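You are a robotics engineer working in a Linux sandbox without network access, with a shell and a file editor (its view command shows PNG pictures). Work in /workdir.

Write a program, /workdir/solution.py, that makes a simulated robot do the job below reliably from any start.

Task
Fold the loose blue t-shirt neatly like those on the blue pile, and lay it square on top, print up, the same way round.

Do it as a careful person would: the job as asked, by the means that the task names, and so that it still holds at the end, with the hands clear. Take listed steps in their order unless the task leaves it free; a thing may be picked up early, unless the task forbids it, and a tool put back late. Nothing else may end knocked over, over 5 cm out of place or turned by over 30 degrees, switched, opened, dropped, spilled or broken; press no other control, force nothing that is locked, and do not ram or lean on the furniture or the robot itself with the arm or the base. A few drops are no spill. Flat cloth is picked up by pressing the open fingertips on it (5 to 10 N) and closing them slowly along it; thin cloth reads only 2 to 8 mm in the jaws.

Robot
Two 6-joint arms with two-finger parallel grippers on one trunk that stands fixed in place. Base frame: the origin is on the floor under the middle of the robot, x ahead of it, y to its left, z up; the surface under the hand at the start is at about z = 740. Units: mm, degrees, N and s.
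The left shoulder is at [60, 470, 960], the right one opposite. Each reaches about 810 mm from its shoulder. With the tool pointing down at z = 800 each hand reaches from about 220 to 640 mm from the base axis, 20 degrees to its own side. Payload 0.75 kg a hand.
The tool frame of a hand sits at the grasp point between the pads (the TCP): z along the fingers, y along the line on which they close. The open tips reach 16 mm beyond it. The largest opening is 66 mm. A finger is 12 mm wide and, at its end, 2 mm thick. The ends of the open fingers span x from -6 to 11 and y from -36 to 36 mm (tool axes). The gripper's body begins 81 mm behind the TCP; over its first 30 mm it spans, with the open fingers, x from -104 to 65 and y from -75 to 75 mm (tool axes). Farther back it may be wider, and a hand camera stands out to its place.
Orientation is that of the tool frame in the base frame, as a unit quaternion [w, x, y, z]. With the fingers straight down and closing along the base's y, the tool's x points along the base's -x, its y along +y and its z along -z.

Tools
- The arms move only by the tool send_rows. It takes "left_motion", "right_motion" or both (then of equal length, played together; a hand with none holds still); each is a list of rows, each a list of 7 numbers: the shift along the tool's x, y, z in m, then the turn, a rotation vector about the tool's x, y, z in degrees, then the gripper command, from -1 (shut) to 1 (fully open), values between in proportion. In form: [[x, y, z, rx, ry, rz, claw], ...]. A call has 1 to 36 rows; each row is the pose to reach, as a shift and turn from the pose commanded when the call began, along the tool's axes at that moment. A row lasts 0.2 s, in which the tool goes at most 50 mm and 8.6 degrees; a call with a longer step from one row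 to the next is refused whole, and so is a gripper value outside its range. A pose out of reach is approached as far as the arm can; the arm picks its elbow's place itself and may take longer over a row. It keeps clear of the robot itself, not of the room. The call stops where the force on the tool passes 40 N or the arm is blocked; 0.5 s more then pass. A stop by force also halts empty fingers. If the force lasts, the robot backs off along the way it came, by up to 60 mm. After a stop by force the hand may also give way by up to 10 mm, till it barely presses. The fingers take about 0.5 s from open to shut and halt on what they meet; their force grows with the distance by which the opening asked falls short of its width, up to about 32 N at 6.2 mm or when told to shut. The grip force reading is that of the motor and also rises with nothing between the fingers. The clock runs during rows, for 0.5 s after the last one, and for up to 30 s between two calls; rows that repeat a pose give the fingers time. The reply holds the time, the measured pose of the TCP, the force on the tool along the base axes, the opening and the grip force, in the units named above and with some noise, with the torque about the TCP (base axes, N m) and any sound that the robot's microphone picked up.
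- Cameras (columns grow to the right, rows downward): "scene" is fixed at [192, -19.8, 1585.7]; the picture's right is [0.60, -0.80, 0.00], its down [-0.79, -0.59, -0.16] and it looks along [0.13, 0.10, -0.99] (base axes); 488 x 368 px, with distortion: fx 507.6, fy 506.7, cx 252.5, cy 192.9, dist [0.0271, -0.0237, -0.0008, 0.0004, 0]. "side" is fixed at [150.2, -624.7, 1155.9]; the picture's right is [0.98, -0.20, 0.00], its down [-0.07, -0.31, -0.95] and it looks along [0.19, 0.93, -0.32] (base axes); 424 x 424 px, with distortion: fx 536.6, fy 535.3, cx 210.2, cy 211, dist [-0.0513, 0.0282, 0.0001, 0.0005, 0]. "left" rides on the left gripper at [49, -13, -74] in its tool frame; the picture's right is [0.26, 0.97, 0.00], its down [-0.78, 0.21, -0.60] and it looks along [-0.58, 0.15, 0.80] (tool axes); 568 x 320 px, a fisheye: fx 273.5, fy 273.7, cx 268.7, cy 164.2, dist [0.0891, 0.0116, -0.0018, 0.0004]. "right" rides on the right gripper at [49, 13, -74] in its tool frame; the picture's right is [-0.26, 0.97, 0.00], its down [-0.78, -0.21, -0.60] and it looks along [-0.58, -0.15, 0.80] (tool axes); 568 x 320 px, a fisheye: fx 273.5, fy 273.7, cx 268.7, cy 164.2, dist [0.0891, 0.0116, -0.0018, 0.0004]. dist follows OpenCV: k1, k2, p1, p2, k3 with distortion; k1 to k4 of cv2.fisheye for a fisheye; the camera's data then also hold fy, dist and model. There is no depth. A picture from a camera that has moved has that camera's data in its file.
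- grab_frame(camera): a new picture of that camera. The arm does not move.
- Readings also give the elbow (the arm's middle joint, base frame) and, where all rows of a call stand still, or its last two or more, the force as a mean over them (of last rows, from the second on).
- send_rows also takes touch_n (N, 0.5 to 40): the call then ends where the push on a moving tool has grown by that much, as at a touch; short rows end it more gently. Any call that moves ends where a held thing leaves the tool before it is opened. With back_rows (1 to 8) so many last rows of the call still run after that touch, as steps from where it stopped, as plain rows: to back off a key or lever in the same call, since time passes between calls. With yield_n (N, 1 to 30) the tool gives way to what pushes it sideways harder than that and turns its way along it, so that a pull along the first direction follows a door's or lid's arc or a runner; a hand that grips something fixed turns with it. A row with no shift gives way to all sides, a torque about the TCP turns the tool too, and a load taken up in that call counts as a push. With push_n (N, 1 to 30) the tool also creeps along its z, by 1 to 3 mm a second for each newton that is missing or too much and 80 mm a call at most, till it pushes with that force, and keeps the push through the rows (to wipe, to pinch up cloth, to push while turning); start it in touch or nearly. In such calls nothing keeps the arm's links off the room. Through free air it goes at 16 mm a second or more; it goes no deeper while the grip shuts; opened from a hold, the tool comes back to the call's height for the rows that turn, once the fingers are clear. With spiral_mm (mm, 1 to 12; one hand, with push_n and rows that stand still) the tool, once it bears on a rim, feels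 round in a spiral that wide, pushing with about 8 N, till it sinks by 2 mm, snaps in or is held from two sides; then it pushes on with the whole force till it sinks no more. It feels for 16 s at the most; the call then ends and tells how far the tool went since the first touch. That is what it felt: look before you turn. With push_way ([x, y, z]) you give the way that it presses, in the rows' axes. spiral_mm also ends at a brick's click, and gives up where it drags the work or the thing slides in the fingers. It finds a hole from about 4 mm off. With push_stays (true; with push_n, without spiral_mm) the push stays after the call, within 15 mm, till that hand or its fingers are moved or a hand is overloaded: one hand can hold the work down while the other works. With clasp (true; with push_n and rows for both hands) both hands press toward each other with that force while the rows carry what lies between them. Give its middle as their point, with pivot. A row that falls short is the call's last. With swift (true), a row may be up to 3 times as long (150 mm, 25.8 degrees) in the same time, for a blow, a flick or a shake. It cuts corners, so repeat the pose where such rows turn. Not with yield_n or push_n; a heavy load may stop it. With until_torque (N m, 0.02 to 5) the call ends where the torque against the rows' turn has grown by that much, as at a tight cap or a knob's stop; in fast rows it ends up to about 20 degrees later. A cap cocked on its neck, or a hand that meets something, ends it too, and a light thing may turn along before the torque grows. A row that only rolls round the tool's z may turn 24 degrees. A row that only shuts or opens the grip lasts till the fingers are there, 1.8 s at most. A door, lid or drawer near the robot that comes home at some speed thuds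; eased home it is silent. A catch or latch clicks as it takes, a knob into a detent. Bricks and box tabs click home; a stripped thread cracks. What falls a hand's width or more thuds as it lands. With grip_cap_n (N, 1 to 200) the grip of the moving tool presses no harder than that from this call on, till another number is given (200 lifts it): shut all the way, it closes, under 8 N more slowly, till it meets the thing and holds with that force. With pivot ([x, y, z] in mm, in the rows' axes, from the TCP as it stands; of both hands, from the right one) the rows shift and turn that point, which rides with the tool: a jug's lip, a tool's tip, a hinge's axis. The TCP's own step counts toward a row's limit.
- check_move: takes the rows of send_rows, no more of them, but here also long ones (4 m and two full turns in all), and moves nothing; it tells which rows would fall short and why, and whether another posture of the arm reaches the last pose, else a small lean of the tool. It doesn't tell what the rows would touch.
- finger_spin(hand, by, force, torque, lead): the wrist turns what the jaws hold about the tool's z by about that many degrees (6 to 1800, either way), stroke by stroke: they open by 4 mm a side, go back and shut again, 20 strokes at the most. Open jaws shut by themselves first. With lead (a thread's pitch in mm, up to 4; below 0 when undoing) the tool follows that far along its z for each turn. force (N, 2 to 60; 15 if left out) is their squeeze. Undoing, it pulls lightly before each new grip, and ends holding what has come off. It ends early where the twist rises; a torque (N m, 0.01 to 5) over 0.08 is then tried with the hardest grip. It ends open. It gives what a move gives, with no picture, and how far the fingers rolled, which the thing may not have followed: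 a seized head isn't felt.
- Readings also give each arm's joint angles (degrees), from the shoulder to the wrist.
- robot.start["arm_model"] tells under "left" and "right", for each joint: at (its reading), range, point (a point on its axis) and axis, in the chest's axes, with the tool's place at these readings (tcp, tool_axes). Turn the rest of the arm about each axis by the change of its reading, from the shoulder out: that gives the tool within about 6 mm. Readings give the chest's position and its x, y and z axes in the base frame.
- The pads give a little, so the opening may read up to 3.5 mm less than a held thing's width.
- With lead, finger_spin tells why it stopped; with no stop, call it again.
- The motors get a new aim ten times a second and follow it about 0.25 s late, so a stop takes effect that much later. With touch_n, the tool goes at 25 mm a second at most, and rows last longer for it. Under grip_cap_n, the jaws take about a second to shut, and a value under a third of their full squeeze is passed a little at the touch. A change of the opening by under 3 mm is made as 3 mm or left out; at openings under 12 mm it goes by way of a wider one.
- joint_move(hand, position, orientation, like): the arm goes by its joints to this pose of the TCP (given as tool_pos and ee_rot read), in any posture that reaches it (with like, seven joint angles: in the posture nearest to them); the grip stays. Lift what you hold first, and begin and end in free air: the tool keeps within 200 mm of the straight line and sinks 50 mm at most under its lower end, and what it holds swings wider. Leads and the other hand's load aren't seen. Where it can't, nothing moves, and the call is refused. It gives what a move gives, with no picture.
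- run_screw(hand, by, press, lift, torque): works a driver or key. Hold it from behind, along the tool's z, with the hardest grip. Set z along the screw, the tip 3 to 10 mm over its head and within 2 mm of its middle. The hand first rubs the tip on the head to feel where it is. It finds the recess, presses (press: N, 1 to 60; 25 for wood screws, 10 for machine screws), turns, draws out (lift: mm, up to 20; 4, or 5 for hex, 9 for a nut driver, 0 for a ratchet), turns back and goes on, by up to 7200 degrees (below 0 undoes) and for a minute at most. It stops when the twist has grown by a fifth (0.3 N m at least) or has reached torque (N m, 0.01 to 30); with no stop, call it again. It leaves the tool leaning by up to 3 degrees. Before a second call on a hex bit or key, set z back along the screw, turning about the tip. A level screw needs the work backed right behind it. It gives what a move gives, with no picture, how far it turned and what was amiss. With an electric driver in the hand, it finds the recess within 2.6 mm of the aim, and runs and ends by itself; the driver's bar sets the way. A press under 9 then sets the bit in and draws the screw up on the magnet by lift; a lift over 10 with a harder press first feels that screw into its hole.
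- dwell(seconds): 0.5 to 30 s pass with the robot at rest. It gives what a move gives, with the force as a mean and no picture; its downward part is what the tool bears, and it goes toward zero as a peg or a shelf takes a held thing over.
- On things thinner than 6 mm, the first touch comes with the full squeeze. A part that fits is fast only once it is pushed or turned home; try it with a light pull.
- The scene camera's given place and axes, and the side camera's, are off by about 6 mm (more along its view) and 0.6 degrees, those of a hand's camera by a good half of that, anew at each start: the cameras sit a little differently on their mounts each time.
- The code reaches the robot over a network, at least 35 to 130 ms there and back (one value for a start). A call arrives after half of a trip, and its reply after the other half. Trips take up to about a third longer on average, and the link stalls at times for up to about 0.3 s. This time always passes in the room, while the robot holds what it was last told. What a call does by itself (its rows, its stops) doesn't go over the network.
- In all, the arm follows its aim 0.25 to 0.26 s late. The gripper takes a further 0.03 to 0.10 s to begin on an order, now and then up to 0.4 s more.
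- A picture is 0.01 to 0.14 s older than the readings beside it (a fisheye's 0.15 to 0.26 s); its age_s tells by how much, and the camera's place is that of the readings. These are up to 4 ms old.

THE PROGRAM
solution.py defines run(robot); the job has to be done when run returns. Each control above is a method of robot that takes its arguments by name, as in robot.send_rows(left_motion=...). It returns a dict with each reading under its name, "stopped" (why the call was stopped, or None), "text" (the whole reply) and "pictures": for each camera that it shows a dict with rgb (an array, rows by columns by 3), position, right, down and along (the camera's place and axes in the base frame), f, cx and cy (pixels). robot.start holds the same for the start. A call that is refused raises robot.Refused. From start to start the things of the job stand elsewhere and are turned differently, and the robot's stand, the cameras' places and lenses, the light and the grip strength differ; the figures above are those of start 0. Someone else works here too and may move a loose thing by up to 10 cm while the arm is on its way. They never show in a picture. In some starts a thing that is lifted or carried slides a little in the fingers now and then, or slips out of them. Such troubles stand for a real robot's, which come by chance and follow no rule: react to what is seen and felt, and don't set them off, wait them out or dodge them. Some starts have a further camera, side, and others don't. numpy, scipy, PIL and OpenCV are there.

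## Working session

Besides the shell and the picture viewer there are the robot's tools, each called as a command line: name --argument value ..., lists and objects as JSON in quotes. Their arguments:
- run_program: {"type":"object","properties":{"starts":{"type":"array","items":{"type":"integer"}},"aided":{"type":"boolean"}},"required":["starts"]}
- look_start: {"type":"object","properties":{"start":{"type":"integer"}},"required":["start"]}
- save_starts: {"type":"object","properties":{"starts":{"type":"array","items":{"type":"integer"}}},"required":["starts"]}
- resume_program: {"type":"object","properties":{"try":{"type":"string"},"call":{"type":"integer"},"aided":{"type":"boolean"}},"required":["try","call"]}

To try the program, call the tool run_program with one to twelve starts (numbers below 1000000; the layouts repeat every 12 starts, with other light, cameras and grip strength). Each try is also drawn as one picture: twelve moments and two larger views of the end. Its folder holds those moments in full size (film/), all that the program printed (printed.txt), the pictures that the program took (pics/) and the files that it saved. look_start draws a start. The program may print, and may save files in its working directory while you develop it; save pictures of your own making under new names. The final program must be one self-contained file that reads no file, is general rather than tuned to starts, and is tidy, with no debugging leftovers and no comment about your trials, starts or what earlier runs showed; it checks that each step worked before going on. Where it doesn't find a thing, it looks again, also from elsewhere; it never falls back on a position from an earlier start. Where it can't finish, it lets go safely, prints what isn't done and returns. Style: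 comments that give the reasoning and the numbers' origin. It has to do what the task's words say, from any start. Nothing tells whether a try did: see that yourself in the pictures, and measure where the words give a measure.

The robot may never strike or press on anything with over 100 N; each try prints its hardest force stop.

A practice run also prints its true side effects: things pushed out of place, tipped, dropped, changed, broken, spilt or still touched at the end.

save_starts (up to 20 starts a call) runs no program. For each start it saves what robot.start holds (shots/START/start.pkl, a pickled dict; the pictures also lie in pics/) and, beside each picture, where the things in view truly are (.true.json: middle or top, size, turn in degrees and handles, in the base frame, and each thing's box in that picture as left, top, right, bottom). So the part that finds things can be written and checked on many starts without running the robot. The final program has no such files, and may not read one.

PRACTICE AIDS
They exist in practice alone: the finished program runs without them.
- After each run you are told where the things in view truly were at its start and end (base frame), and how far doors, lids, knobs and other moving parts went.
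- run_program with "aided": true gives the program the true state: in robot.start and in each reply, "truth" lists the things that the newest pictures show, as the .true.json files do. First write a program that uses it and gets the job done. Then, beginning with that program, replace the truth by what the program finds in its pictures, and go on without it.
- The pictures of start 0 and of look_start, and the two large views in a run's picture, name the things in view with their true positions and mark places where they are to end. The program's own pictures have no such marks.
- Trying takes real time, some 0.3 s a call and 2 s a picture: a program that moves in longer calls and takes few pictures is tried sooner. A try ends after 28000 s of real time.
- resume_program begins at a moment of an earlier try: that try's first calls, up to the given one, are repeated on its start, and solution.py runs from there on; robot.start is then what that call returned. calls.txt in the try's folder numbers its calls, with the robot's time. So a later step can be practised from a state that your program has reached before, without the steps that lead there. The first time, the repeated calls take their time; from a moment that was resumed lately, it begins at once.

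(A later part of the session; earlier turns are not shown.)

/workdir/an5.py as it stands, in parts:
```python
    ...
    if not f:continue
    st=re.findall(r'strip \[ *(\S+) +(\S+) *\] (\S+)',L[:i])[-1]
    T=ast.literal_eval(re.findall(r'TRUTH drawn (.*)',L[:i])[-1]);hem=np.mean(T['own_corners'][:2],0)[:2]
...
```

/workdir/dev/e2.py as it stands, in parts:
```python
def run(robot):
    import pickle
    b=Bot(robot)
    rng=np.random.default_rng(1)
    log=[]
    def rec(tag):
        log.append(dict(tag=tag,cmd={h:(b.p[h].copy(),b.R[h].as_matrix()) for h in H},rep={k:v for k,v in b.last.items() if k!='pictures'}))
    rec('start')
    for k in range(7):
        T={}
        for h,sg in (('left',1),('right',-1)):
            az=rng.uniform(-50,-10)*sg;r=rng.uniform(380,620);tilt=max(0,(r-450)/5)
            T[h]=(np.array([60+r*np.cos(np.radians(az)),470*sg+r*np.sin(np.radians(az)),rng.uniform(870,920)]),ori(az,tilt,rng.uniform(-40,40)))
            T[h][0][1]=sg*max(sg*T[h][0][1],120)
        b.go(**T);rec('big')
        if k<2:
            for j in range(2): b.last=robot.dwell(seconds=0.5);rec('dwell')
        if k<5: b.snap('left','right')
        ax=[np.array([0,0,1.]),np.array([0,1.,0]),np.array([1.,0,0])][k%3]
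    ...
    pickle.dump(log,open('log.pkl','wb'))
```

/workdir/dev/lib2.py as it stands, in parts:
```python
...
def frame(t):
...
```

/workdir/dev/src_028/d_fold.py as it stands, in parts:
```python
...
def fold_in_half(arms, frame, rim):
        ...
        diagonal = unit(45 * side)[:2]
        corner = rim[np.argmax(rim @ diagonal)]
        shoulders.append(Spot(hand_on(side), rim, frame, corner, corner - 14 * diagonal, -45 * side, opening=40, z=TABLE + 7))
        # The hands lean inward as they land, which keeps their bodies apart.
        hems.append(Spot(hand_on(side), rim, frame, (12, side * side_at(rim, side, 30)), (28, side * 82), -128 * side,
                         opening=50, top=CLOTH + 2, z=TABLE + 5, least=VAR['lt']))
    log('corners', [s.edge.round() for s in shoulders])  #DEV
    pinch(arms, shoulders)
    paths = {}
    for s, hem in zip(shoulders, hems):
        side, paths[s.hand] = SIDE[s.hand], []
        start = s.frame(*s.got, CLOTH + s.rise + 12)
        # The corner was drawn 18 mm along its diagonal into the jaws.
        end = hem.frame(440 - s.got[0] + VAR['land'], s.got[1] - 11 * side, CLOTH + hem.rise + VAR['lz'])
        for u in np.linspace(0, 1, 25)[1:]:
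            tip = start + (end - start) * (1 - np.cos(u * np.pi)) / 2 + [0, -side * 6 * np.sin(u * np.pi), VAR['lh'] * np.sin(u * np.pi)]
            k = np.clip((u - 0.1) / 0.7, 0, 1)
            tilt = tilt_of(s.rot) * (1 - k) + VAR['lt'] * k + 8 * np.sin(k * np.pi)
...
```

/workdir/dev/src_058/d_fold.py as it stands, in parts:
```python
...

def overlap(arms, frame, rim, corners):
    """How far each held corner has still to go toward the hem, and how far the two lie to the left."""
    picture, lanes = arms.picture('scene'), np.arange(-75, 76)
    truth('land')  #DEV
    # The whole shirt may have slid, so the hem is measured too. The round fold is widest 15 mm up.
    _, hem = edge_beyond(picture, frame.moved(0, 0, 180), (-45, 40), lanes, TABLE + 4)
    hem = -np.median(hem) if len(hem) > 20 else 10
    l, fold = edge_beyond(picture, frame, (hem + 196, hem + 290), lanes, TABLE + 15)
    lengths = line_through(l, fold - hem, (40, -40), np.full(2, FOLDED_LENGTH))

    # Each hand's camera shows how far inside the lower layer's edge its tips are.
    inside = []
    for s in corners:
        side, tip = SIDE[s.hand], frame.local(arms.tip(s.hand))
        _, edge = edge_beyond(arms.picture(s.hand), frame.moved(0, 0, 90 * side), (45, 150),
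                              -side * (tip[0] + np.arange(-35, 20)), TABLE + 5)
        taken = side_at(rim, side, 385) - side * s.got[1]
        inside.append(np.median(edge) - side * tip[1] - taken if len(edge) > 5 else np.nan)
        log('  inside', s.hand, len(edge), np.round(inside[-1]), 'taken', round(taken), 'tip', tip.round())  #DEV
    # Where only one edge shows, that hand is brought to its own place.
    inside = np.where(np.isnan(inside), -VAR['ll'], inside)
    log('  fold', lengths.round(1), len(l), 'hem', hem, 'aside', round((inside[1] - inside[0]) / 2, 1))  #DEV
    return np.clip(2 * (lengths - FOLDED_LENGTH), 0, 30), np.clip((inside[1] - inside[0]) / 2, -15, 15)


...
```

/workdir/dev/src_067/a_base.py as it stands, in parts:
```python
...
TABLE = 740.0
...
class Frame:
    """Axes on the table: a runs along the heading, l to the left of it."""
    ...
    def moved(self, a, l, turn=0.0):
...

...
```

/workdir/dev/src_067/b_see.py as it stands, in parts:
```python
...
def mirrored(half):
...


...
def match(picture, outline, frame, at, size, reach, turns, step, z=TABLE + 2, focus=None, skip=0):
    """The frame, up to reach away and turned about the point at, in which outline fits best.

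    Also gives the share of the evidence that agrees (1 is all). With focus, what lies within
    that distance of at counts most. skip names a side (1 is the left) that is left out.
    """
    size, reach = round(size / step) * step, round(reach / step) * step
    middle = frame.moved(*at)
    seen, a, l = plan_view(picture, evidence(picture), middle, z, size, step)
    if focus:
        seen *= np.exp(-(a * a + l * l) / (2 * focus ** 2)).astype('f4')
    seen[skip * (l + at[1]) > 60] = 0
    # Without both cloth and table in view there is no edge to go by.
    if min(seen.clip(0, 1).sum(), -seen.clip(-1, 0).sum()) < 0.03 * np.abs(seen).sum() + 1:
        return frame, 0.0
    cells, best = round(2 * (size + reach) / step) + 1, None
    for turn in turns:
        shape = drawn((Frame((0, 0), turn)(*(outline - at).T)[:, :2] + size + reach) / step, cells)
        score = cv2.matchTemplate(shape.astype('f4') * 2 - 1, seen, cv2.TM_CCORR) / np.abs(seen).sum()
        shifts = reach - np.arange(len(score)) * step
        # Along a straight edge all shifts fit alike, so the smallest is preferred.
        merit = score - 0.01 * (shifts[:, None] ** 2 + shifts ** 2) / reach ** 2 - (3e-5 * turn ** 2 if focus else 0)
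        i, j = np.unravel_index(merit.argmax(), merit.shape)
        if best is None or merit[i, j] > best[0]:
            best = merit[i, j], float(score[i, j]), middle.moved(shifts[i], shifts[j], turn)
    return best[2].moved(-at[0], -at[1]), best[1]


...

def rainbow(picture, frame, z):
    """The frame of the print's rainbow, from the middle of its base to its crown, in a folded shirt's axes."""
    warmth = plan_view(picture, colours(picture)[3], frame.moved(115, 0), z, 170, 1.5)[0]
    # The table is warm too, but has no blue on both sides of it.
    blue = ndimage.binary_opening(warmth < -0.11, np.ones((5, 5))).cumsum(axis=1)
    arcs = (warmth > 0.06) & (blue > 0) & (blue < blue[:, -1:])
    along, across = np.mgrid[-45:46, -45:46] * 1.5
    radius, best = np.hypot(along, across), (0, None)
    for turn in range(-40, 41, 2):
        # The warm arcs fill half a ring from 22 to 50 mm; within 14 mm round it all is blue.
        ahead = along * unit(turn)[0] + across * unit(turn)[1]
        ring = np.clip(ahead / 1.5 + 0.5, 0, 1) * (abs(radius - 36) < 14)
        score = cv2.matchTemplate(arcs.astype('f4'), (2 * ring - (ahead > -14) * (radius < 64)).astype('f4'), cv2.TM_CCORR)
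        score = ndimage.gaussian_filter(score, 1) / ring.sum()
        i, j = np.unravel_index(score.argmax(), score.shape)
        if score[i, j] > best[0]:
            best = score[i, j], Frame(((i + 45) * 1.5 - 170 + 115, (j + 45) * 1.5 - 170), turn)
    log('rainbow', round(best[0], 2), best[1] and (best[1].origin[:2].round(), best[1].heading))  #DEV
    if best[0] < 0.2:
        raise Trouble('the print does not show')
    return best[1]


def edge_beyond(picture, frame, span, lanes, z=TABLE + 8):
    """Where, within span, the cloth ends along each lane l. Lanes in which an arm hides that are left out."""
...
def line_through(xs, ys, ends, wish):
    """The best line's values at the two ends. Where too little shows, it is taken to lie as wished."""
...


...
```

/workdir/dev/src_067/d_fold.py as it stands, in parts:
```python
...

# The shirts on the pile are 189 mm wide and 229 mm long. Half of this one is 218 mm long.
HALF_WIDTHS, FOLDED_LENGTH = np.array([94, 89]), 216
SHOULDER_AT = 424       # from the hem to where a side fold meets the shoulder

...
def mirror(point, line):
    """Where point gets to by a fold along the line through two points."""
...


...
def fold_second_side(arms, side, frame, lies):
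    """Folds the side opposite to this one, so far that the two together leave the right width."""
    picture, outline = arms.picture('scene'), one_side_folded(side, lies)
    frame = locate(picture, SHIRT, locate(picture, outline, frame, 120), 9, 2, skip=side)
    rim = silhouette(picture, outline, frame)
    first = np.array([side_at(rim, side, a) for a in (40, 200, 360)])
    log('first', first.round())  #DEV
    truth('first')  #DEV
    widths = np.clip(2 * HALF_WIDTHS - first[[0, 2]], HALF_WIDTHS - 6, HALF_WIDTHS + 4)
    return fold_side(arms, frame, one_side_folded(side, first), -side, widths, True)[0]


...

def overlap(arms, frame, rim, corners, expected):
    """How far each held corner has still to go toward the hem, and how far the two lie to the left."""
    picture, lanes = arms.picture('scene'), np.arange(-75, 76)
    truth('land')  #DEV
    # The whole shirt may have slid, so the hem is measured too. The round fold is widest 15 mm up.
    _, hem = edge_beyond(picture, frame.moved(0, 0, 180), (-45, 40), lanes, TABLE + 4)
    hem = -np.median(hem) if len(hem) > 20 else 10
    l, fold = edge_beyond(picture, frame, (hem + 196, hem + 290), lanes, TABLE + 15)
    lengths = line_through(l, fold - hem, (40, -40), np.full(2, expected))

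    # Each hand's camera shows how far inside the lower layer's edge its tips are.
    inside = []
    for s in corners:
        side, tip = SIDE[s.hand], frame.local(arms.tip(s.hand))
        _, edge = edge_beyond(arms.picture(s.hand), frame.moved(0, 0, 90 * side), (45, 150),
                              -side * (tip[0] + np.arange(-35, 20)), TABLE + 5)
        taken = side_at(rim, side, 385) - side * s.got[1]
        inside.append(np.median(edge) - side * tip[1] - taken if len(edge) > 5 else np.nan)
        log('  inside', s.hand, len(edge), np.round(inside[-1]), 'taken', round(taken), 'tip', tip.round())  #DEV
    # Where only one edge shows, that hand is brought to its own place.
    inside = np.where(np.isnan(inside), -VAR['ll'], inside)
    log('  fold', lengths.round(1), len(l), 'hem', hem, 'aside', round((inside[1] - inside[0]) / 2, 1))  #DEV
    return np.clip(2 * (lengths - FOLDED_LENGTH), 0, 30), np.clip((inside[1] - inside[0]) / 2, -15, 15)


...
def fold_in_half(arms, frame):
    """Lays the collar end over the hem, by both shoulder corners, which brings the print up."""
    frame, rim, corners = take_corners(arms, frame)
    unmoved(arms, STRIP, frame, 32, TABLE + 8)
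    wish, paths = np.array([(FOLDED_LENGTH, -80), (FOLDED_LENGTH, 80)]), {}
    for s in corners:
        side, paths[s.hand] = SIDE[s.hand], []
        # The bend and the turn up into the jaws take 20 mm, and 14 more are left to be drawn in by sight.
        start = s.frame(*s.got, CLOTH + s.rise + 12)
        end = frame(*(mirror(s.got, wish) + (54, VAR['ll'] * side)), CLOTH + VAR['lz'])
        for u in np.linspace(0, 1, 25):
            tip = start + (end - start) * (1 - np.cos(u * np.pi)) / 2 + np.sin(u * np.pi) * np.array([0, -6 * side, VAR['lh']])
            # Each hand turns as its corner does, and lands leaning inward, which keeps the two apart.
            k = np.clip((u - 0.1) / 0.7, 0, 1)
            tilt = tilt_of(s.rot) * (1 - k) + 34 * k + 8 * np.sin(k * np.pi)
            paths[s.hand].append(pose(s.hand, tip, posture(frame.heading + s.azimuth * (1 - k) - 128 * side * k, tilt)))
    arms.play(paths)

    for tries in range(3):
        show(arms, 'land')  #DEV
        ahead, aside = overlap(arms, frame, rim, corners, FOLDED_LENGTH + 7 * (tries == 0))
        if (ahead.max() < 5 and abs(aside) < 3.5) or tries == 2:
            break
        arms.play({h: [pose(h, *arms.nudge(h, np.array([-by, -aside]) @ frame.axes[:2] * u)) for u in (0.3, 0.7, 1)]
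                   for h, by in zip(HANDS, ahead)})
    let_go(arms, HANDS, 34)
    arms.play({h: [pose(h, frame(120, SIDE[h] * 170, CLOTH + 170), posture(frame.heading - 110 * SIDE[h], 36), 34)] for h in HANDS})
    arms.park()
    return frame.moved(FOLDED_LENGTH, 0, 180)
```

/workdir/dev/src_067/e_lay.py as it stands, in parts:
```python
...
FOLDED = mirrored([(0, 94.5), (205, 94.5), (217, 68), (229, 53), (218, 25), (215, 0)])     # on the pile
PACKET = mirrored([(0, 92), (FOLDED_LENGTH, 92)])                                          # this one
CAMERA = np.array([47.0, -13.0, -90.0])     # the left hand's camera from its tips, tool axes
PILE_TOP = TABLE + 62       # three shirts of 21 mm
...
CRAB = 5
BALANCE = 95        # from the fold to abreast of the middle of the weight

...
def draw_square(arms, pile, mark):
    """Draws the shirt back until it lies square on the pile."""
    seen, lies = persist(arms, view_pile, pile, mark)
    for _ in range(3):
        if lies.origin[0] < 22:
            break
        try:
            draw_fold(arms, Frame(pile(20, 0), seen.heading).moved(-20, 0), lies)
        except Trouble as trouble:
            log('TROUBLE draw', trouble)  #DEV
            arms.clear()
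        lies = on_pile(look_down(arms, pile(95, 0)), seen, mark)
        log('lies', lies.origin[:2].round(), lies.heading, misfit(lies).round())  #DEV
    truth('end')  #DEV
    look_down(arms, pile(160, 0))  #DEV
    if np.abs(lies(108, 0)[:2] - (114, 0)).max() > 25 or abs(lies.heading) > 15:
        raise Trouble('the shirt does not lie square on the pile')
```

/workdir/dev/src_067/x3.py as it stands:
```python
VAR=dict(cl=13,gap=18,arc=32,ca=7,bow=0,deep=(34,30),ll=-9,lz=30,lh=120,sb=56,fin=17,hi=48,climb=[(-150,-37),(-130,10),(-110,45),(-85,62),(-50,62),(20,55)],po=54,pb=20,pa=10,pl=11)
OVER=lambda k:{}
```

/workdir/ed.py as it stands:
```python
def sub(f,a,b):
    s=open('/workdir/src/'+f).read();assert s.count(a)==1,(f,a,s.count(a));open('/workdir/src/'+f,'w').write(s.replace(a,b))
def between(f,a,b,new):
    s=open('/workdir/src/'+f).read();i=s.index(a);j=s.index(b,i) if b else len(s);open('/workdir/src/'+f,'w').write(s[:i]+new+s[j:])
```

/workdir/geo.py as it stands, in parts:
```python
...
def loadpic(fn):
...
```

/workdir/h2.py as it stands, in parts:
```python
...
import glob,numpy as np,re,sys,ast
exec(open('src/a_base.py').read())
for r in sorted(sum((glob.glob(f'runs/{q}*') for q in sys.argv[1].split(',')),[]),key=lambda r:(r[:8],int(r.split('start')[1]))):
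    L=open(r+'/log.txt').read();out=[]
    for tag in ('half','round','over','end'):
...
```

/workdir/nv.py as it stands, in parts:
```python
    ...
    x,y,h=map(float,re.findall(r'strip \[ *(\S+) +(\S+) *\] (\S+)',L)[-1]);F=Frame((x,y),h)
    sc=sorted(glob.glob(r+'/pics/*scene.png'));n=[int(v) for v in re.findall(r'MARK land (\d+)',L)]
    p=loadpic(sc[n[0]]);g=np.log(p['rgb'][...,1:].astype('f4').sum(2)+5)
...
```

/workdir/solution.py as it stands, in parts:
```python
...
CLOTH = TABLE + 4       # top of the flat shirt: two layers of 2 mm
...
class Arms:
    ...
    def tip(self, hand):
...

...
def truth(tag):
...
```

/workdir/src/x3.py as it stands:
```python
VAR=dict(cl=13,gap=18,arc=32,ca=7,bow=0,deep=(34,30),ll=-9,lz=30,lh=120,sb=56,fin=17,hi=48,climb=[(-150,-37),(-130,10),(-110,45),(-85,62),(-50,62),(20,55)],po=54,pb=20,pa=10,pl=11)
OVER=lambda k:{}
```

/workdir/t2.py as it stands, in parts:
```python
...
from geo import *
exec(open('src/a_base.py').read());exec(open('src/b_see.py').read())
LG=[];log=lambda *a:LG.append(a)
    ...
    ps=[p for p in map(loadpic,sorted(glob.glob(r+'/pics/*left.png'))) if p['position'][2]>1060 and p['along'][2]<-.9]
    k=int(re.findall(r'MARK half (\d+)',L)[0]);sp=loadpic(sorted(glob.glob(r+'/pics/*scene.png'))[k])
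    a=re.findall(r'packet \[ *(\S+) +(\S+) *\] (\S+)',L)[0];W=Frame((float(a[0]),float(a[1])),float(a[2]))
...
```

View /workdir/m.png

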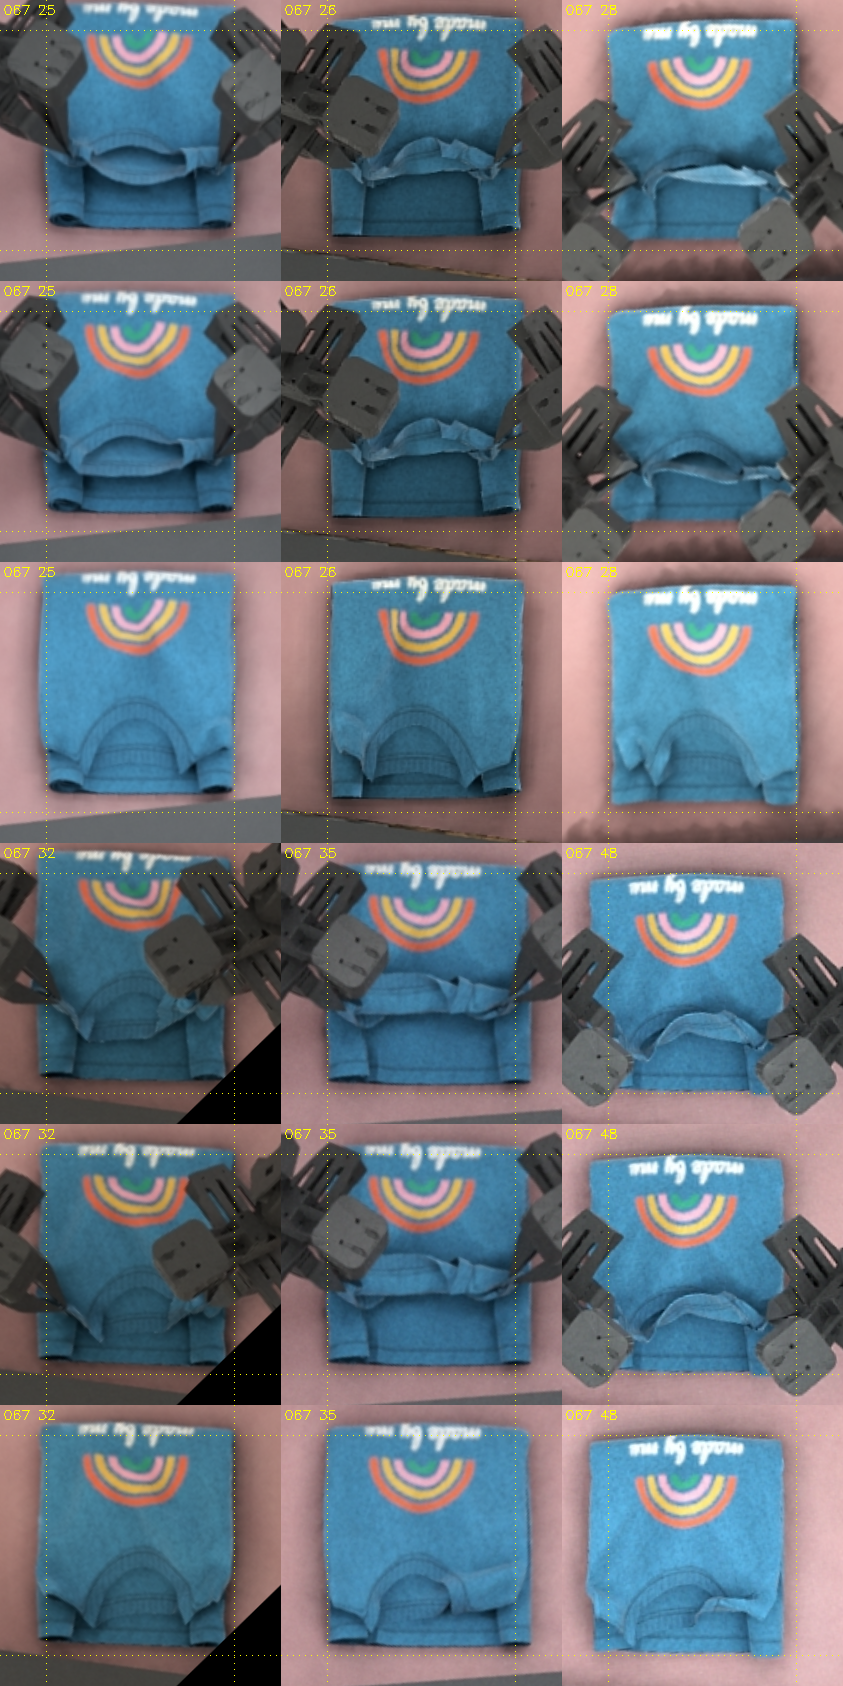

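```bash
cd /workdir && python e2.py 067,066 4 1 | cut -c1-220
```

```text
066_start16 drag [-1. 15.] 7 corners [[-9, -96], [31, 84], [181, -147], [238, 35]] yaw -13 hem [[230, 3], [176, -126]] neck [193. -53.] top 841
066_start17 drag [-3.  7.] 3 corners [[7, -80], [24, 93], [214, -112], [233, 71]] yaw -6 hem [[233, 56], [213, -83]] neck [201. -16.] top 844
066_start18 drag [-0.  7.] 3 corners [[-1, -91], [23, 91], [210, -113], [230, 74]] yaw -8 hem [[224, 49], [206, -94]] neck [189. -17.] top 844
066_start21 drag [-3.  8.] 4 corners [[8, -88], [22, 97], [220, -98], [234, 89]] yaw -4 hem [[231, 62], [215, -73]] neck [200.  -8.] top 844
066_start22 drag [-1.  9.] 6 corners [[-7, -96], [-4, 87], [210, -94], [202, 82]] yaw -1 hem [[192, 24], [204, -57]] neck [180. -19.] top 842
066_start31 drag [-1.  7.] 3 corners [[7, -91], [13, 100], [222, -89], [233, 103]] yaw -2 hem [[230, 68], [208, -73]] neck [192.  -6.] top 838
067_start25 drag [-1. 10.] 5 corners [[8, -106], [1, 75], [224, -107], [210, 98]] yaw 2 hem [[212, 66], [224, -80]] neck [181.   7.] top 849
067_start26 drag [-0.  9.] 4 corners [[4, -94], [4, 88], [219, -101], [217, 70]] yaw 0 hem [[203, 44], [217, -75]] neck [186.  -4.] top 851
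067_start28 drag [0. 8.] 5 corners [[-9, -92], [10, 89], [199, -117], [229, 64]] yaw -6 hem [[220, 38], [203, -84]] neck [179. -24.] top 840
067_start32 drag [-0. 10.] 6 corners [[2, -83], [18, 97], [220, -103], [232, 96]] yaw -5 hem [[225, 67], [219, -74]] neck [183.  16.] top 849
067_start35 drag [-1. 13.] 6 corners [[-5, -100], [12, 89], [205, -118], [214, 99]] yaw -5 hem [[217, 67], [204, -79]] neck [185. -16.] top 844
067_start48 drag [-1.  7.] 4 corners [[11, -86], [13, 96], [224, -87], [217, 115]] yaw -1 hem [[219, 88], [219, -51]] neck [197.  14.] top 844
```

View /workdir/m.png

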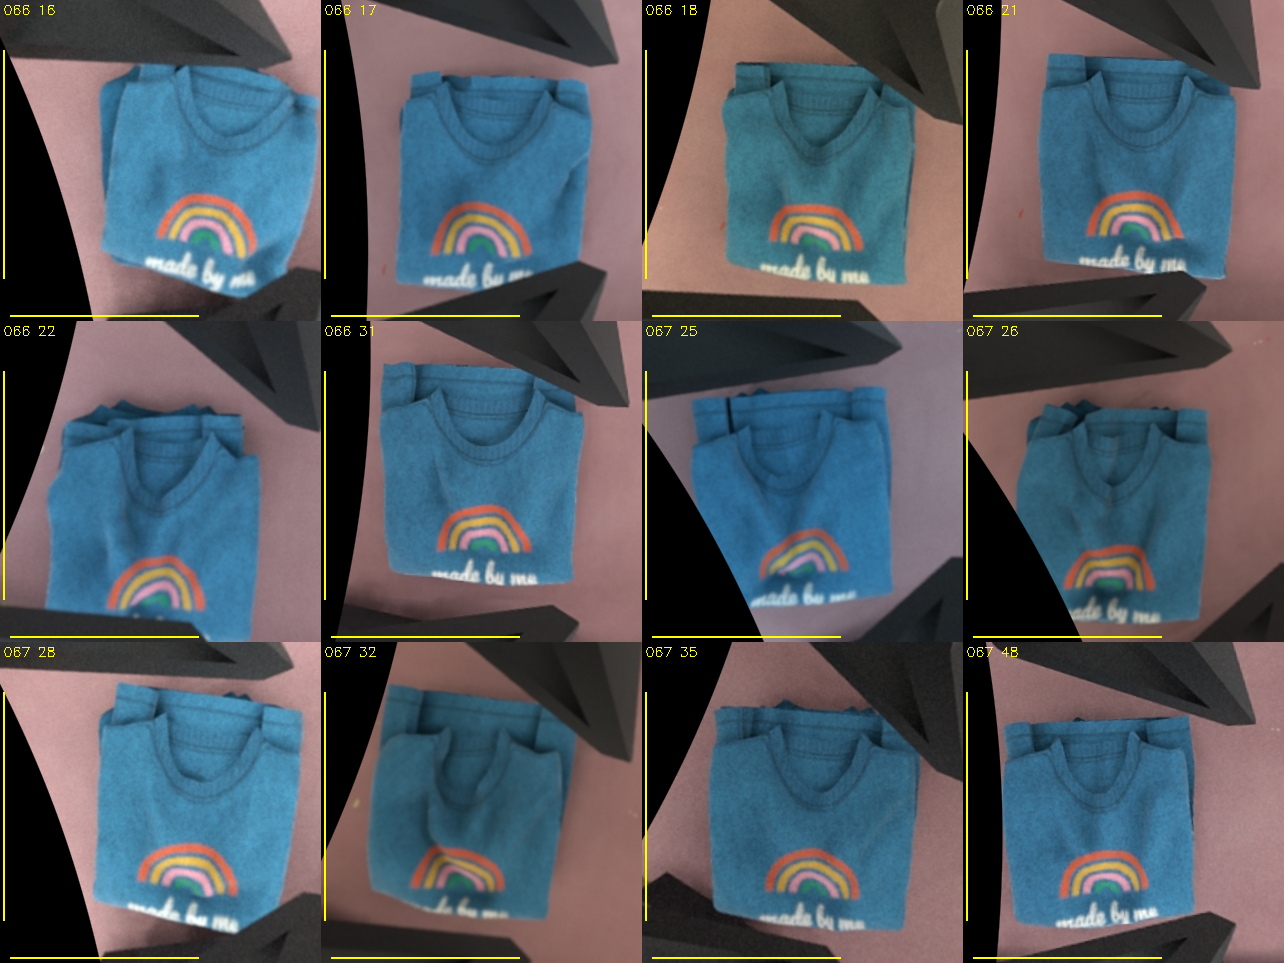

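```bash
cd /workdir && cat > t3.py <<'EOF'
import glob,cv2,numpy as np,re,sys
from geo import *
def log(*a):pass
exec(open('src/a_base.py').read());exec(open('src/b_see.py').read())
for r in sorted(sum((glob.glob(f'runs/{q}*') for q in sys.argv[1].split(',')),[]),key=lambda r:(r[:8],int(r.split('start')[1]))):
    L=open(r+'/log.txt').read()
    if 'MARK half' not in L:continue
    x,y,h=map(float,re.findall(r'strip \[ *(\S+) +(\S+) *\] (\S+)',L)[-1]);F=Frame((x,y),h)
    sc=sorted(glob.glob(r+'/pics/*scene.png'));n=[int(v) for v in re.findall(r'MARK land (\d+)',L)];out=[]
    for i in n+[int(re.findall(r'MARK half (\d+)',L)[-1])]:
        p=loadpic(sc[i]);l,fold=edge_beyond(p,F,(205,320),np.arange(-75,76),TABLE+15)
        f=line_through(l,fold,(40,-40),np.full(2,230.))
        try:
            b=rainbow(p,F.moved(f.mean(),0,180),TABLE+28);out.append(f'{f.round().astype(int)} m{b.origin[:2].round().astype(int)} {b.heading:.0f}')
        except Trouble:out.append('none')
    print(r[5:],' | '.join(out))
EOF
python t3.py 067,066,065
```

```text
066_start16 [231 235] m[ 62 -14] 36 | [230 235] m[ 62 -14] 40 | none | [229 235] m[ 46 -10] 8
066_start17 [240 238] m[48 -2] 0 | [234 234] m[52 -2] 2 | [235 235] m[50 -4] 2
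066_start18 none | [248 249] m[41 -2] 2
066_start21 [245 244] m[46 12] -24 | [241 241] m[47 13] -22 | [240 240] m[46 13] -18 | [241 242] m[41 10] 2
066_start22 [235 236] m[38  1] -4 | [233 233] m[40  1] -4 | [226 227] m[42  6] -6 | [229 230] m[41  2] -4
066_start31 [247 248] m[ 40 -11] 2 | [232 234] m[42 -6] 0 | [233 235] m[40 -8] 0
067_start25 [246 243] m[46 -4] 26 | [238 237] m[40 -5] 0 | [238 239] m[36 -5] 2
067_start26 [232 233] m[34  4] 0 | [232 234] m[38  2] -2
067_start28 [227 231] m[35  0] 2 | [224 227] m[38  1] 0 | [225 228] m[36  1] 0
067_start32 [239 237] m[29 -5] -16 | [231 227] m[40  0] -18 | [228 226] m[40  0] -16 | [230 227] m[35  0] 0
067_start35 [228 228] m[38 -2] -2 | [229 229] m[40 -2] -2
067_start48 [218 218] m[ 40 -17] 0 | [219 218] m[ 40 -17] 0
```

```bash
cd /workdir && python - <<'EOF'
from ed import *
sub('b_see.py','def rainbow(picture, frame, z):','def rainbow(picture, frame, z, turns=range(-40, 41, 2)):')
sub('b_see.py','for turn in range(-40, 41, 2):','for turn in turns:')
EOF
sed -i 's/TABLE+28);/TABLE+28,[0]);/' t3.py; python t3.py 067,066,064,063; sed -i 's/warmth < -0.11, np.ones((5, 5))).cumsum/warmth < 0.02, np.ones((5, 5))).cumsum/' src/b_see.py; echo; python t3.py 067,066,064,063
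```

```text
063_start13 none | none | none | [230 226] m[35 -6] 0
063_start15 [231 231] m[36  6] 0 | [225 227] m[40  1] 0 | [221 222] m[40  0] 0 | [223 224] m[40  0] 0
063_start42 [226 225] m[46 10] 0 | [227 225] m[47  7] 0 | [228 226] m[46  7] 0
063_start60 [226 222] m[62  4] 0 | [227 222] m[59  6] 0
064_start14 [229 225] m[36  7] 0 | [227 224] m[36  7] 0 | [228 225] m[35  6] 0
064_start15 [238 236] m[40 10] 0 | [222 224] m[41  8] 0 | [216 217] m[41 12] 0 | [218 218] m[40 12] 0
064_start16 [230 232] m[50 -2] 0 | [228 232] m[52  1] 0 | none | [229 233] m[50  1] 0
064_start23 [243 244] m[36 -2] 0 | [229 231] m[40 -2] 0 | [225 226] m[41  1] 0 | [228 228] m[38  2] 0
064_start60 [208 207] m[40 -8] 0 | [230 230] m[70 -2] 0 | [230 230] m[66 -4] 0
066_start16 [231 235] m[ 48 -17] 0 | [230 235] m[ 48 -16] 0 | none | [229 235] m[ 46 -10] 0
066_start17 [240 238] m[48 -2] 0 | [234 234] m[52 -2] 0 | [235 235] m[50 -4] 0
066_start18 none | [248 249] m[41 -2] 0
066_start21 [245 244] m[42 10] 0 | [241 241] m[44 12] 0 | [240 240] m[44 13] 0 | [241 242] m[41 10] 0
066_start22 [235 236] m[38  1] 0 | [233 233] m[40  1] 0 | [226 227] m[42  6] 0 | [229 230] m[41  2] 0
066_start31 [247 248] m[ 40 -11] 0 | [232 234] m[42 -6] 0 | [233 235] m[40 -8] 0
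067_start25 [246 243] m[40 -4] 0 | [238 237] m[40 -5] 0 | [238 239] m[36 -5] 0
067_start26 [232 233] m[34  4] 0 | [232 234] m[38  2] 0
067_start28 [227 231] m[35  0] 0 | [224 227] m[38  1] 0 | [225 228] m[36  1] 0
067_start32 [239 237] m[29 -5] 0 | [231 227] m[36  1] 0 | [228 226] m[36  1] 0 | [230 227] m[35  0] 0
067_start35 [228 228] m[36 -2] 0 | [229 229] m[41 -2] 0
067_start48 [218 218] m[ 40 -17] 0 | [219 218] m[ 40 -17] 0

063_start13 [233 227] m[34 -6] 0 | [232 226] m[34 -6] 0 | [229 226] m[ 35 -10] 0 | [230 226] m[35 -6] 0
063_start15 [231 231] m[36  6] 0 | [225 227] m[40  1] 0 | [221 222] m[40  0] 0 | [223 224] m[40  0] 0
063_start42 [226 225] m[46 10] 0 | [227 225] m[47  7] 0 | [228 226] m[46  7] 0
063_start60 [226 222] m[59  6] 0 | [227 222] m[59  6] 0
064_start14 [229 225] m[35  7] 0 | [227 224] m[35  6] 0 | [228 225] m[35  6] 0
064_start15 [238 236] m[40 10] 0 | [222 224] m[41  8] 0 | [216 217] m[41 12] 0 | [218 218] m[40 12] 0
064_start16 [230 232] m[48 -2] 0 | [228 232] m[50  0] 0 | [228 232] m[50  1] 0 | [229 233] m[50  1] 0
064_start23 [243 244] m[36 -2] 0 | [229 231] m[40 -2] 0 | [225 226] m[41  1] 0 | [228 228] m[38  2] 0
064_start60 [208 207] m[38 -6] 0 | [230 230] m[68  0] 0 | [230 230] m[66 -4] 0
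066_start16 [231 235] m[ 47 -16] 0 | [230 235] m[ 47 -16] 0 | [229 234] m[47 -8] 0 | [229 235] m[ 46 -10] 0
066_start17 [240 238] m[48 -2] 0 | [234 234] m[52 -2] 0 | [235 235] m[50 -4] 0
066_start18 [247 248] m[40  1] 0 | [248 249] m[41 -2] 0
066_start21 [245 244] m[40  6] 0 | [241 241] m[42 10] 0 | [240 240] m[42 12] 0 | [241 242] m[41 10] 0
066_start22 [235 236] m[38  1] 0 | [233 233] m[40  1] 0 | [226 227] m[42  6] 0 | [229 230] m[41  2] 0
066_start31 [247 248] m[ 40 -11] 0 | [232 234] m[42 -6] 0 | [233 235] m[40 -8] 0
067_start25 [246 243] m[38 -4] 0 | [238 237] m[40 -5] 0 | [238 239] m[36 -5] 0
067_start26 [232 233] m[38  2] 0 | [232 234] m[38  2] 0
067_start28 [227 231] m[35  0] 0 | [224 227] m[38  1] 0 | [225 228] m[36  1] 0
067_start32 [239 237] m[32 -5] 0 | [231 227] m[35  1] 0 | [228 226] m[35  1] 0 | [230 227] m[35  0] 0
067_start35 [228 228] m[41 -2] 0 | [229 229] m[41 -2] 0
067_start48 [218 218] m[ 40 -17] 0 | [219 218] m[ 40 -17] 0
```

```bash
cd /workdir && python - <<'EOF'
from ed import *
sub('b_see.py','''    # The table is warm too, but has no blue on both sides of it.
    blue = ndimage.binary_opening(warmth < 0.02, np.ones((5, 5))).cumsum(axis=1)
    arcs = (warmth > 0.06) & (blue > 0) & (blue < blue[:, -1:])
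''','''    # The table is warm too, but has no cloth or grey hand on both sides of it.
    cool = ndimage.binary_opening(warmth < 0.02, np.ones((5, 5))).cumsum(axis=1)
    arcs = (warmth > 0.06) & (cool > 0) & (cool < cool[:, -1:])
''')
sub('d_fold.py','''# The shirts on the pile are 189 mm wide and 229 mm long. Half of this one is 218 mm long.
HALF_WIDTHS, FOLDED_LENGTH = np.array([94, 89]), 216
''','''# The shirts on the pile are 189 mm wide. The sleeves make the shoulder end spread again after the fold.
HALF_WIDTHS = np.array([94, 89])
''')
between('d_fold.py','def overlap(','    # Each hand\'s camera shows how far','''def overlap(arms, frame, rim, corners):
    """Where the fold lies; how far each held corner has still to go toward the hem; how far the two lie to the left."""
    picture = arms.picture('scene')
    truth('land')  #DEV
    # The round fold stands out most 15 mm up. The hem is hidden, so the rainbow tells the upper half's length.
    l, ends = edge_beyond(picture, frame, (VAR['fa'] - 35, VAR['fa'] + 60), np.arange(-75, 76), TABLE + 15)
    ends = line_through(l, ends, (40, -40), np.full(2, VAR['fa']))
    fold = frame.moved(ends.mean(), 0, 180)
    try:
        mark = rainbow(picture, fold, TABLE + 28, [0]).origin[0]
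    except Trouble:
        mark = VAR['mark'] - 4
    # The fold rolls half as far as the corners go.
    ahead = 2 * (VAR['mark'] - mark + ends - ends.mean())

''')
sub('d_fold.py','''    log('  fold', lengths.round(1), len(l), 'hem', hem, 'aside', round((inside[1] - inside[0]) / 2, 1))  #DEV
    return np.clip(2 * (lengths - FOLDED_LENGTH), 0, 30), np.clip((inside[1] - inside[0]) / 2, -15, 15)''',
'''    log('  fold', ends.round(1), len(l), 'hem', round(mark), 'aside', round((inside[1] - inside[0]) / 2, 1))  #DEV
    return fold, np.clip(ahead, 0, 30), np.clip((inside[1] - inside[0]) / 2, -15, 15)''')
sub('d_fold.py',"-side * (tip[0] + np.arange(-35, 20)), TABLE + 5)","-side * (tip[0] + np.arange(-25, 35)), TABLE + 5)")
sub('d_fold.py','''    wish, paths = np.array([(FOLDED_LENGTH, -80), (FOLDED_LENGTH, 80)]), {}
''','''    paths = {}
''')
sub('d_fold.py',"end = frame(*(mirror(s.got, wish) + (54, VAR['ll'] * side)), CLOTH + VAR['lz'])","end = frame(400 + VAR['la'] - s.got[0], s.got[1] + VAR['ll'] * side, CLOTH + VAR['lz'])")
sub('d_fold.py',"np.sin(u * np.pi) * np.array([0, -6 * side, VAR['lh']])","np.sin(u ** VAR['lp'] * np.pi) * np.array([0, -6 * side, VAR['lh']])")
sub('d_fold.py',"ahead, aside = overlap(arms, frame, rim, corners, FOLDED_LENGTH + 7 * (tries == 0))","fold, ahead, aside = overlap(arms, frame, rim, corners)")
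sub('d_fold.py',"    return frame.moved(FOLDED_LENGTH, 0, 180)","    return fold")
sub('e_lay.py','''PACKET = mirrored([(0, 92), (FOLDED_LENGTH, 92)])                                          # this one
''','''PACKET = FOLDED
''')
s=open('src/x3.py').read().replace('lh=120','lh=160,lp=0.7,la=54,fa=240,mark=62');open('src/x3.py','w').write(s)
EOF
python mk.py x3; grep -n "FOLDED_LENGTH" solution.py; grep -n "(6, 0)\|6 - " src/e_lay.py
```

```text
139:    return np.linalg.norm(lies(*PACKET.T)[:, :2] - PACKET - (6, 0), axis=1)
147:    plans = [(l, np.array([6 - lies.origin[0], aside, 0])) for l in range(-55, 41, 5) for aside in range(-30, 31, 6)]
148:    plans = [(l, pull + (6 - end(l, pull).origin[0], 0, 0)) for l, pull in plans]
```

```bash
cd /workdir && python - <<'EOF'
from ed import *
s=open('src/e_lay.py').read()
s=s.replace('PACKET = FOLDED\n','').replace('''    return np.linalg.norm(lies(*PACKET.T)[:, :2] - PACKET - (6, 0), axis=1)''','''    corners = FOLDED[[0, 1, -2, -1]]
    return np.linalg.norm(lies(*corners.T)[:, :2] - corners - (6, 0), axis=1)''').replace('PACKET','FOLDED').replace('BALANCE = 95 ','BALANCE = 102').replace('lies(108, 0)[:2] - (114, 0)','lies(114, 0)[:2] - (114, 0)')
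open('src/e_lay.py','w').write(s)
EOF
python mk.py x3
```

```text
(no output)
```

run_program --starts '[24,27,29,30,33,34]' --aided true

```text
start 24: the program ran to its end; ended at 187 s after 135 calls; force stops 0; side effects: none; picture: runs/068_start24/film.png
truly, at the start (base frame, mm): blue t-shirt middle [457.0, -1.0, 742.0], its own corners (two of the hem, then the upper outer ends) [[304.0, -242.0, 742.0], [180.0, 67.0, 742.0], [469.0, 276.0, 743.0], [657.0, -192.0, 743.0]], the middle of its top edge [645.0, 75.0, 742.0], 100% lying open; folded blue t-shirt middle [363.0, 419.0, 792.0], turned -88.0 degrees; folded blue t-shirt middle [376.0, 420.0, 771.0], turned -87.0 degrees; folded blue t-shirt middle [369.0, 423.0, 750.0], turned -90.0 degrees
truly, at the end (base frame, mm): blue t-shirt middle [414.0, 440.0, 814.0], its own corners (two of the hem, then the upper outer ends) [[473.0, 521.0, 785.0], [483.0, 373.0, 794.0], [445.0, 369.0, 823.0], [372.0, 525.0, 823.0]], the middle of its top edge [494.0, 436.0, 755.0], 25% lying open; folded blue t-shirt middle [362.0, 430.0, 792.0], turned -83.0 degrees; folded blue t-shirt middle [376.0, 420.0, 771.0], turned -87.0 degrees; folded blue t-shirt middle [369.0, 423.0, 750.0], turned -90.0 degrees
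The shirt is not folded on the pile: the shirt did not get onto the pile

start 27: the program ran to its end; ended at 158 s after 115 calls; force stops 0; side effects: none; picture: runs/068_start27/film.png
truly, at the start (base frame, mm): blue t-shirt middle [438.0, 28.0, 742.0], its own corners (two of the hem, then the upper outer ends) [[197.0, -123.0, 742.0], [218.0, 209.0, 742.0], [569.0, 273.0, 743.0], [537.0, -231.0, 743.0]], the middle of its top edge [641.0, 16.0, 742.0], 100% lying open
truly, at the end (base frame, mm): blue t-shirt middle [374.0, 512.0, 817.0], its own corners (two of the hem, then the upper outer ends) [[492.0, 546.0, 809.0], [446.0, 406.0, 807.0], [357.0, 497.0, 810.0], [371.0, 556.0, 807.0]], the middle of its top edge [472.0, 464.0, 810.0], 27% lying open; folded blue t-shirt middle [378.0, 513.0, 792.0], turned -110.0 degrees; folded blue t-shirt middle [382.0, 501.0, 771.0], turned -113.0 degrees; folded blue t-shirt middle [378.0, 510.0, 750.0], turned -116.0 degrees

start 29: the program ran to its end; ended at 175 s after 132 calls; force stops 0; side effects: none; picture: runs/068_start29/film.png
truly, at the start (base frame, mm): blue t-shirt middle [446.0, -66.0, 742.0], its own corners (two of the hem, then the upper outer ends) [[228.0, -250.0, 742.0], [202.0, 82.0, 742.0], [541.0, 194.0, 743.0], [580.0, -308.0, 743.0]], the middle of its top edge [648.0, -50.0, 742.0], 100% lying open; folded blue t-shirt middle [395.0, 393.0, 792.0], turned -90.0 degrees; folded blue t-shirt middle [407.0, 392.0, 771.0], turned -89.0 degrees
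truly, at the end (base frame, mm): blue t-shirt middle [375.0, 399.0, 815.0], its own corners (two of the hem, then the upper outer ends) [[444.0, 502.0, 808.0], [477.0, 346.0, 808.0], [381.0, 400.0, 807.0], [379.0, 451.0, 807.0]], the middle of its top edge [495.0, 401.0, 804.0], 28% lying open; folded blue t-shirt middle [391.0, 404.0, 792.0], turned -83.0 degrees; folded blue t-shirt middle [407.0, 393.0, 771.0], turned -89.0 degrees; folded blue t-shirt middle [399.0, 396.0, 750.0], turned -91.0 degrees

start 30: the program ran to its end; ended at 164 s after 121 calls; force stops 0; side effects: none; picture: runs/068_start30/film.png
truly, at the start (base frame, mm): blue t-shirt middle [444.0, -66.0, 742.0], its own corners (two of the hem, then the upper outer ends) [[216.0, -238.0, 742.0], [209.0, 95.0, 742.0], [553.0, 189.0, 743.0], [565.0, -316.0, 743.0]], the middle of its top edge [647.0, -62.0, 742.0], 100% lying open; folded blue t-shirt middle [398.0, 495.0, 792.0], turned -70.0 degrees; folded blue t-shirt middle [409.0, 496.0, 771.0], turned -69.0 degrees
truly, at the end (base frame, mm): blue t-shirt middle [380.0, 495.0, 815.0], its own corners (two of the hem, then the upper outer ends) [[451.0, 583.0, 808.0], [489.0, 446.0, 806.0], [391.0, 503.0, 807.0], [323.0, 562.0, 821.0]], the middle of its top edge [480.0, 537.0, 807.0], 28% lying open; folded blue t-shirt middle [392.0, 505.0, 792.0], turned -65.0 degrees; folded blue t-shirt middle [409.0, 496.0, 771.0], turned -69.0 degrees; folded blue t-shirt middle [402.0, 501.0, 750.0], turned -72.0 degrees

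start 33: the program ran to its end; ended at 164 s after 120 calls; force stops 0; side effects: none; picture: runs/068_start33/film.png
truly, at the start (base frame, mm): blue t-shirt middle [451.0, 53.0, 742.0], its own corners (two of the hem, then the upper outer ends) [[223.0, -119.0, 742.0], [216.0, 214.0, 742.0], [560.0, 308.0, 743.0], [572.0, -197.0, 742.0]], the middle of its top edge [654.0, 57.0, 742.0], 100% lying open; folded blue t-shirt middle [388.0, 442.0, 792.0], turned -79.0 degrees; folded blue t-shirt middle [400.0, 447.0, 771.0], turned -77.0 degrees; folded blue t-shirt middle [393.0, 452.0, 750.0], turned -80.0 degrees
truly, at the end (base frame, mm): blue t-shirt middle [376.0, 444.0, 817.0], its own corners (two of the hem, then the upper outer ends) [[438.0, 543.0, 808.0], [489.0, 402.0, 809.0], [390.0, 420.0, 807.0], [341.0, 490.0, 819.0]], the middle of its top edge [490.0, 462.0, 804.0], 27% lying open; folded blue t-shirt middle [386.0, 449.0, 792.0], turned -74.0 degrees; folded blue t-shirt middle [400.0, 447.0, 771.0], turned -77.0 degrees; folded blue t-shirt middle [393.0, 452.0, 750.0], turned -80.0 degrees
The shirt is not folded on the pile: the shirt does not lie square on the pile

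start 34: the program ran to its end; ended at 184 s after 130 calls; force stops 1, the hardest at 40 N; side effects: none; picture: runs/068_start34/film.png
truly, at the start (base frame, mm): blue t-shirt middle [460.0, 68.0, 742.0], its own corners (two of the hem, then the upper outer ends) [[231.0, -102.0, 742.0], [226.0, 231.0, 742.0], [569.0, 321.0, 742.0], [579.0, -183.0, 743.0]], the middle of its top edge [663.0, 71.0, 742.0], 100% lying open; folded blue t-shirt middle [371.0, 412.0, 792.0], turned -70.0 degrees; folded blue t-shirt middle [382.0, 411.0, 771.0], turned -68.0 degrees; folded blue t-shirt middle [374.0, 416.0, 750.0], turned -71.0 degrees
truly, at the end (base frame, mm): blue t-shirt middle [346.0, 420.0, 815.0], its own corners (two of the hem, then the upper outer ends) [[381.0, 527.0, 807.0], [454.0, 401.0, 808.0], [335.0, 439.0, 819.0], [357.0, 482.0, 808.0]], the middle of its top edge [449.0, 479.0, 804.0], 29% lying open; folded blue t-shirt middle [368.0, 418.0, 792.0], turned -65.0 degrees; folded blue t-shirt middle [382.0, 412.0, 771.0], turned -68.0 degrees; folded blue t-shirt middle [375.0, 416.0, 750.0], turned -71.0 degrees
```

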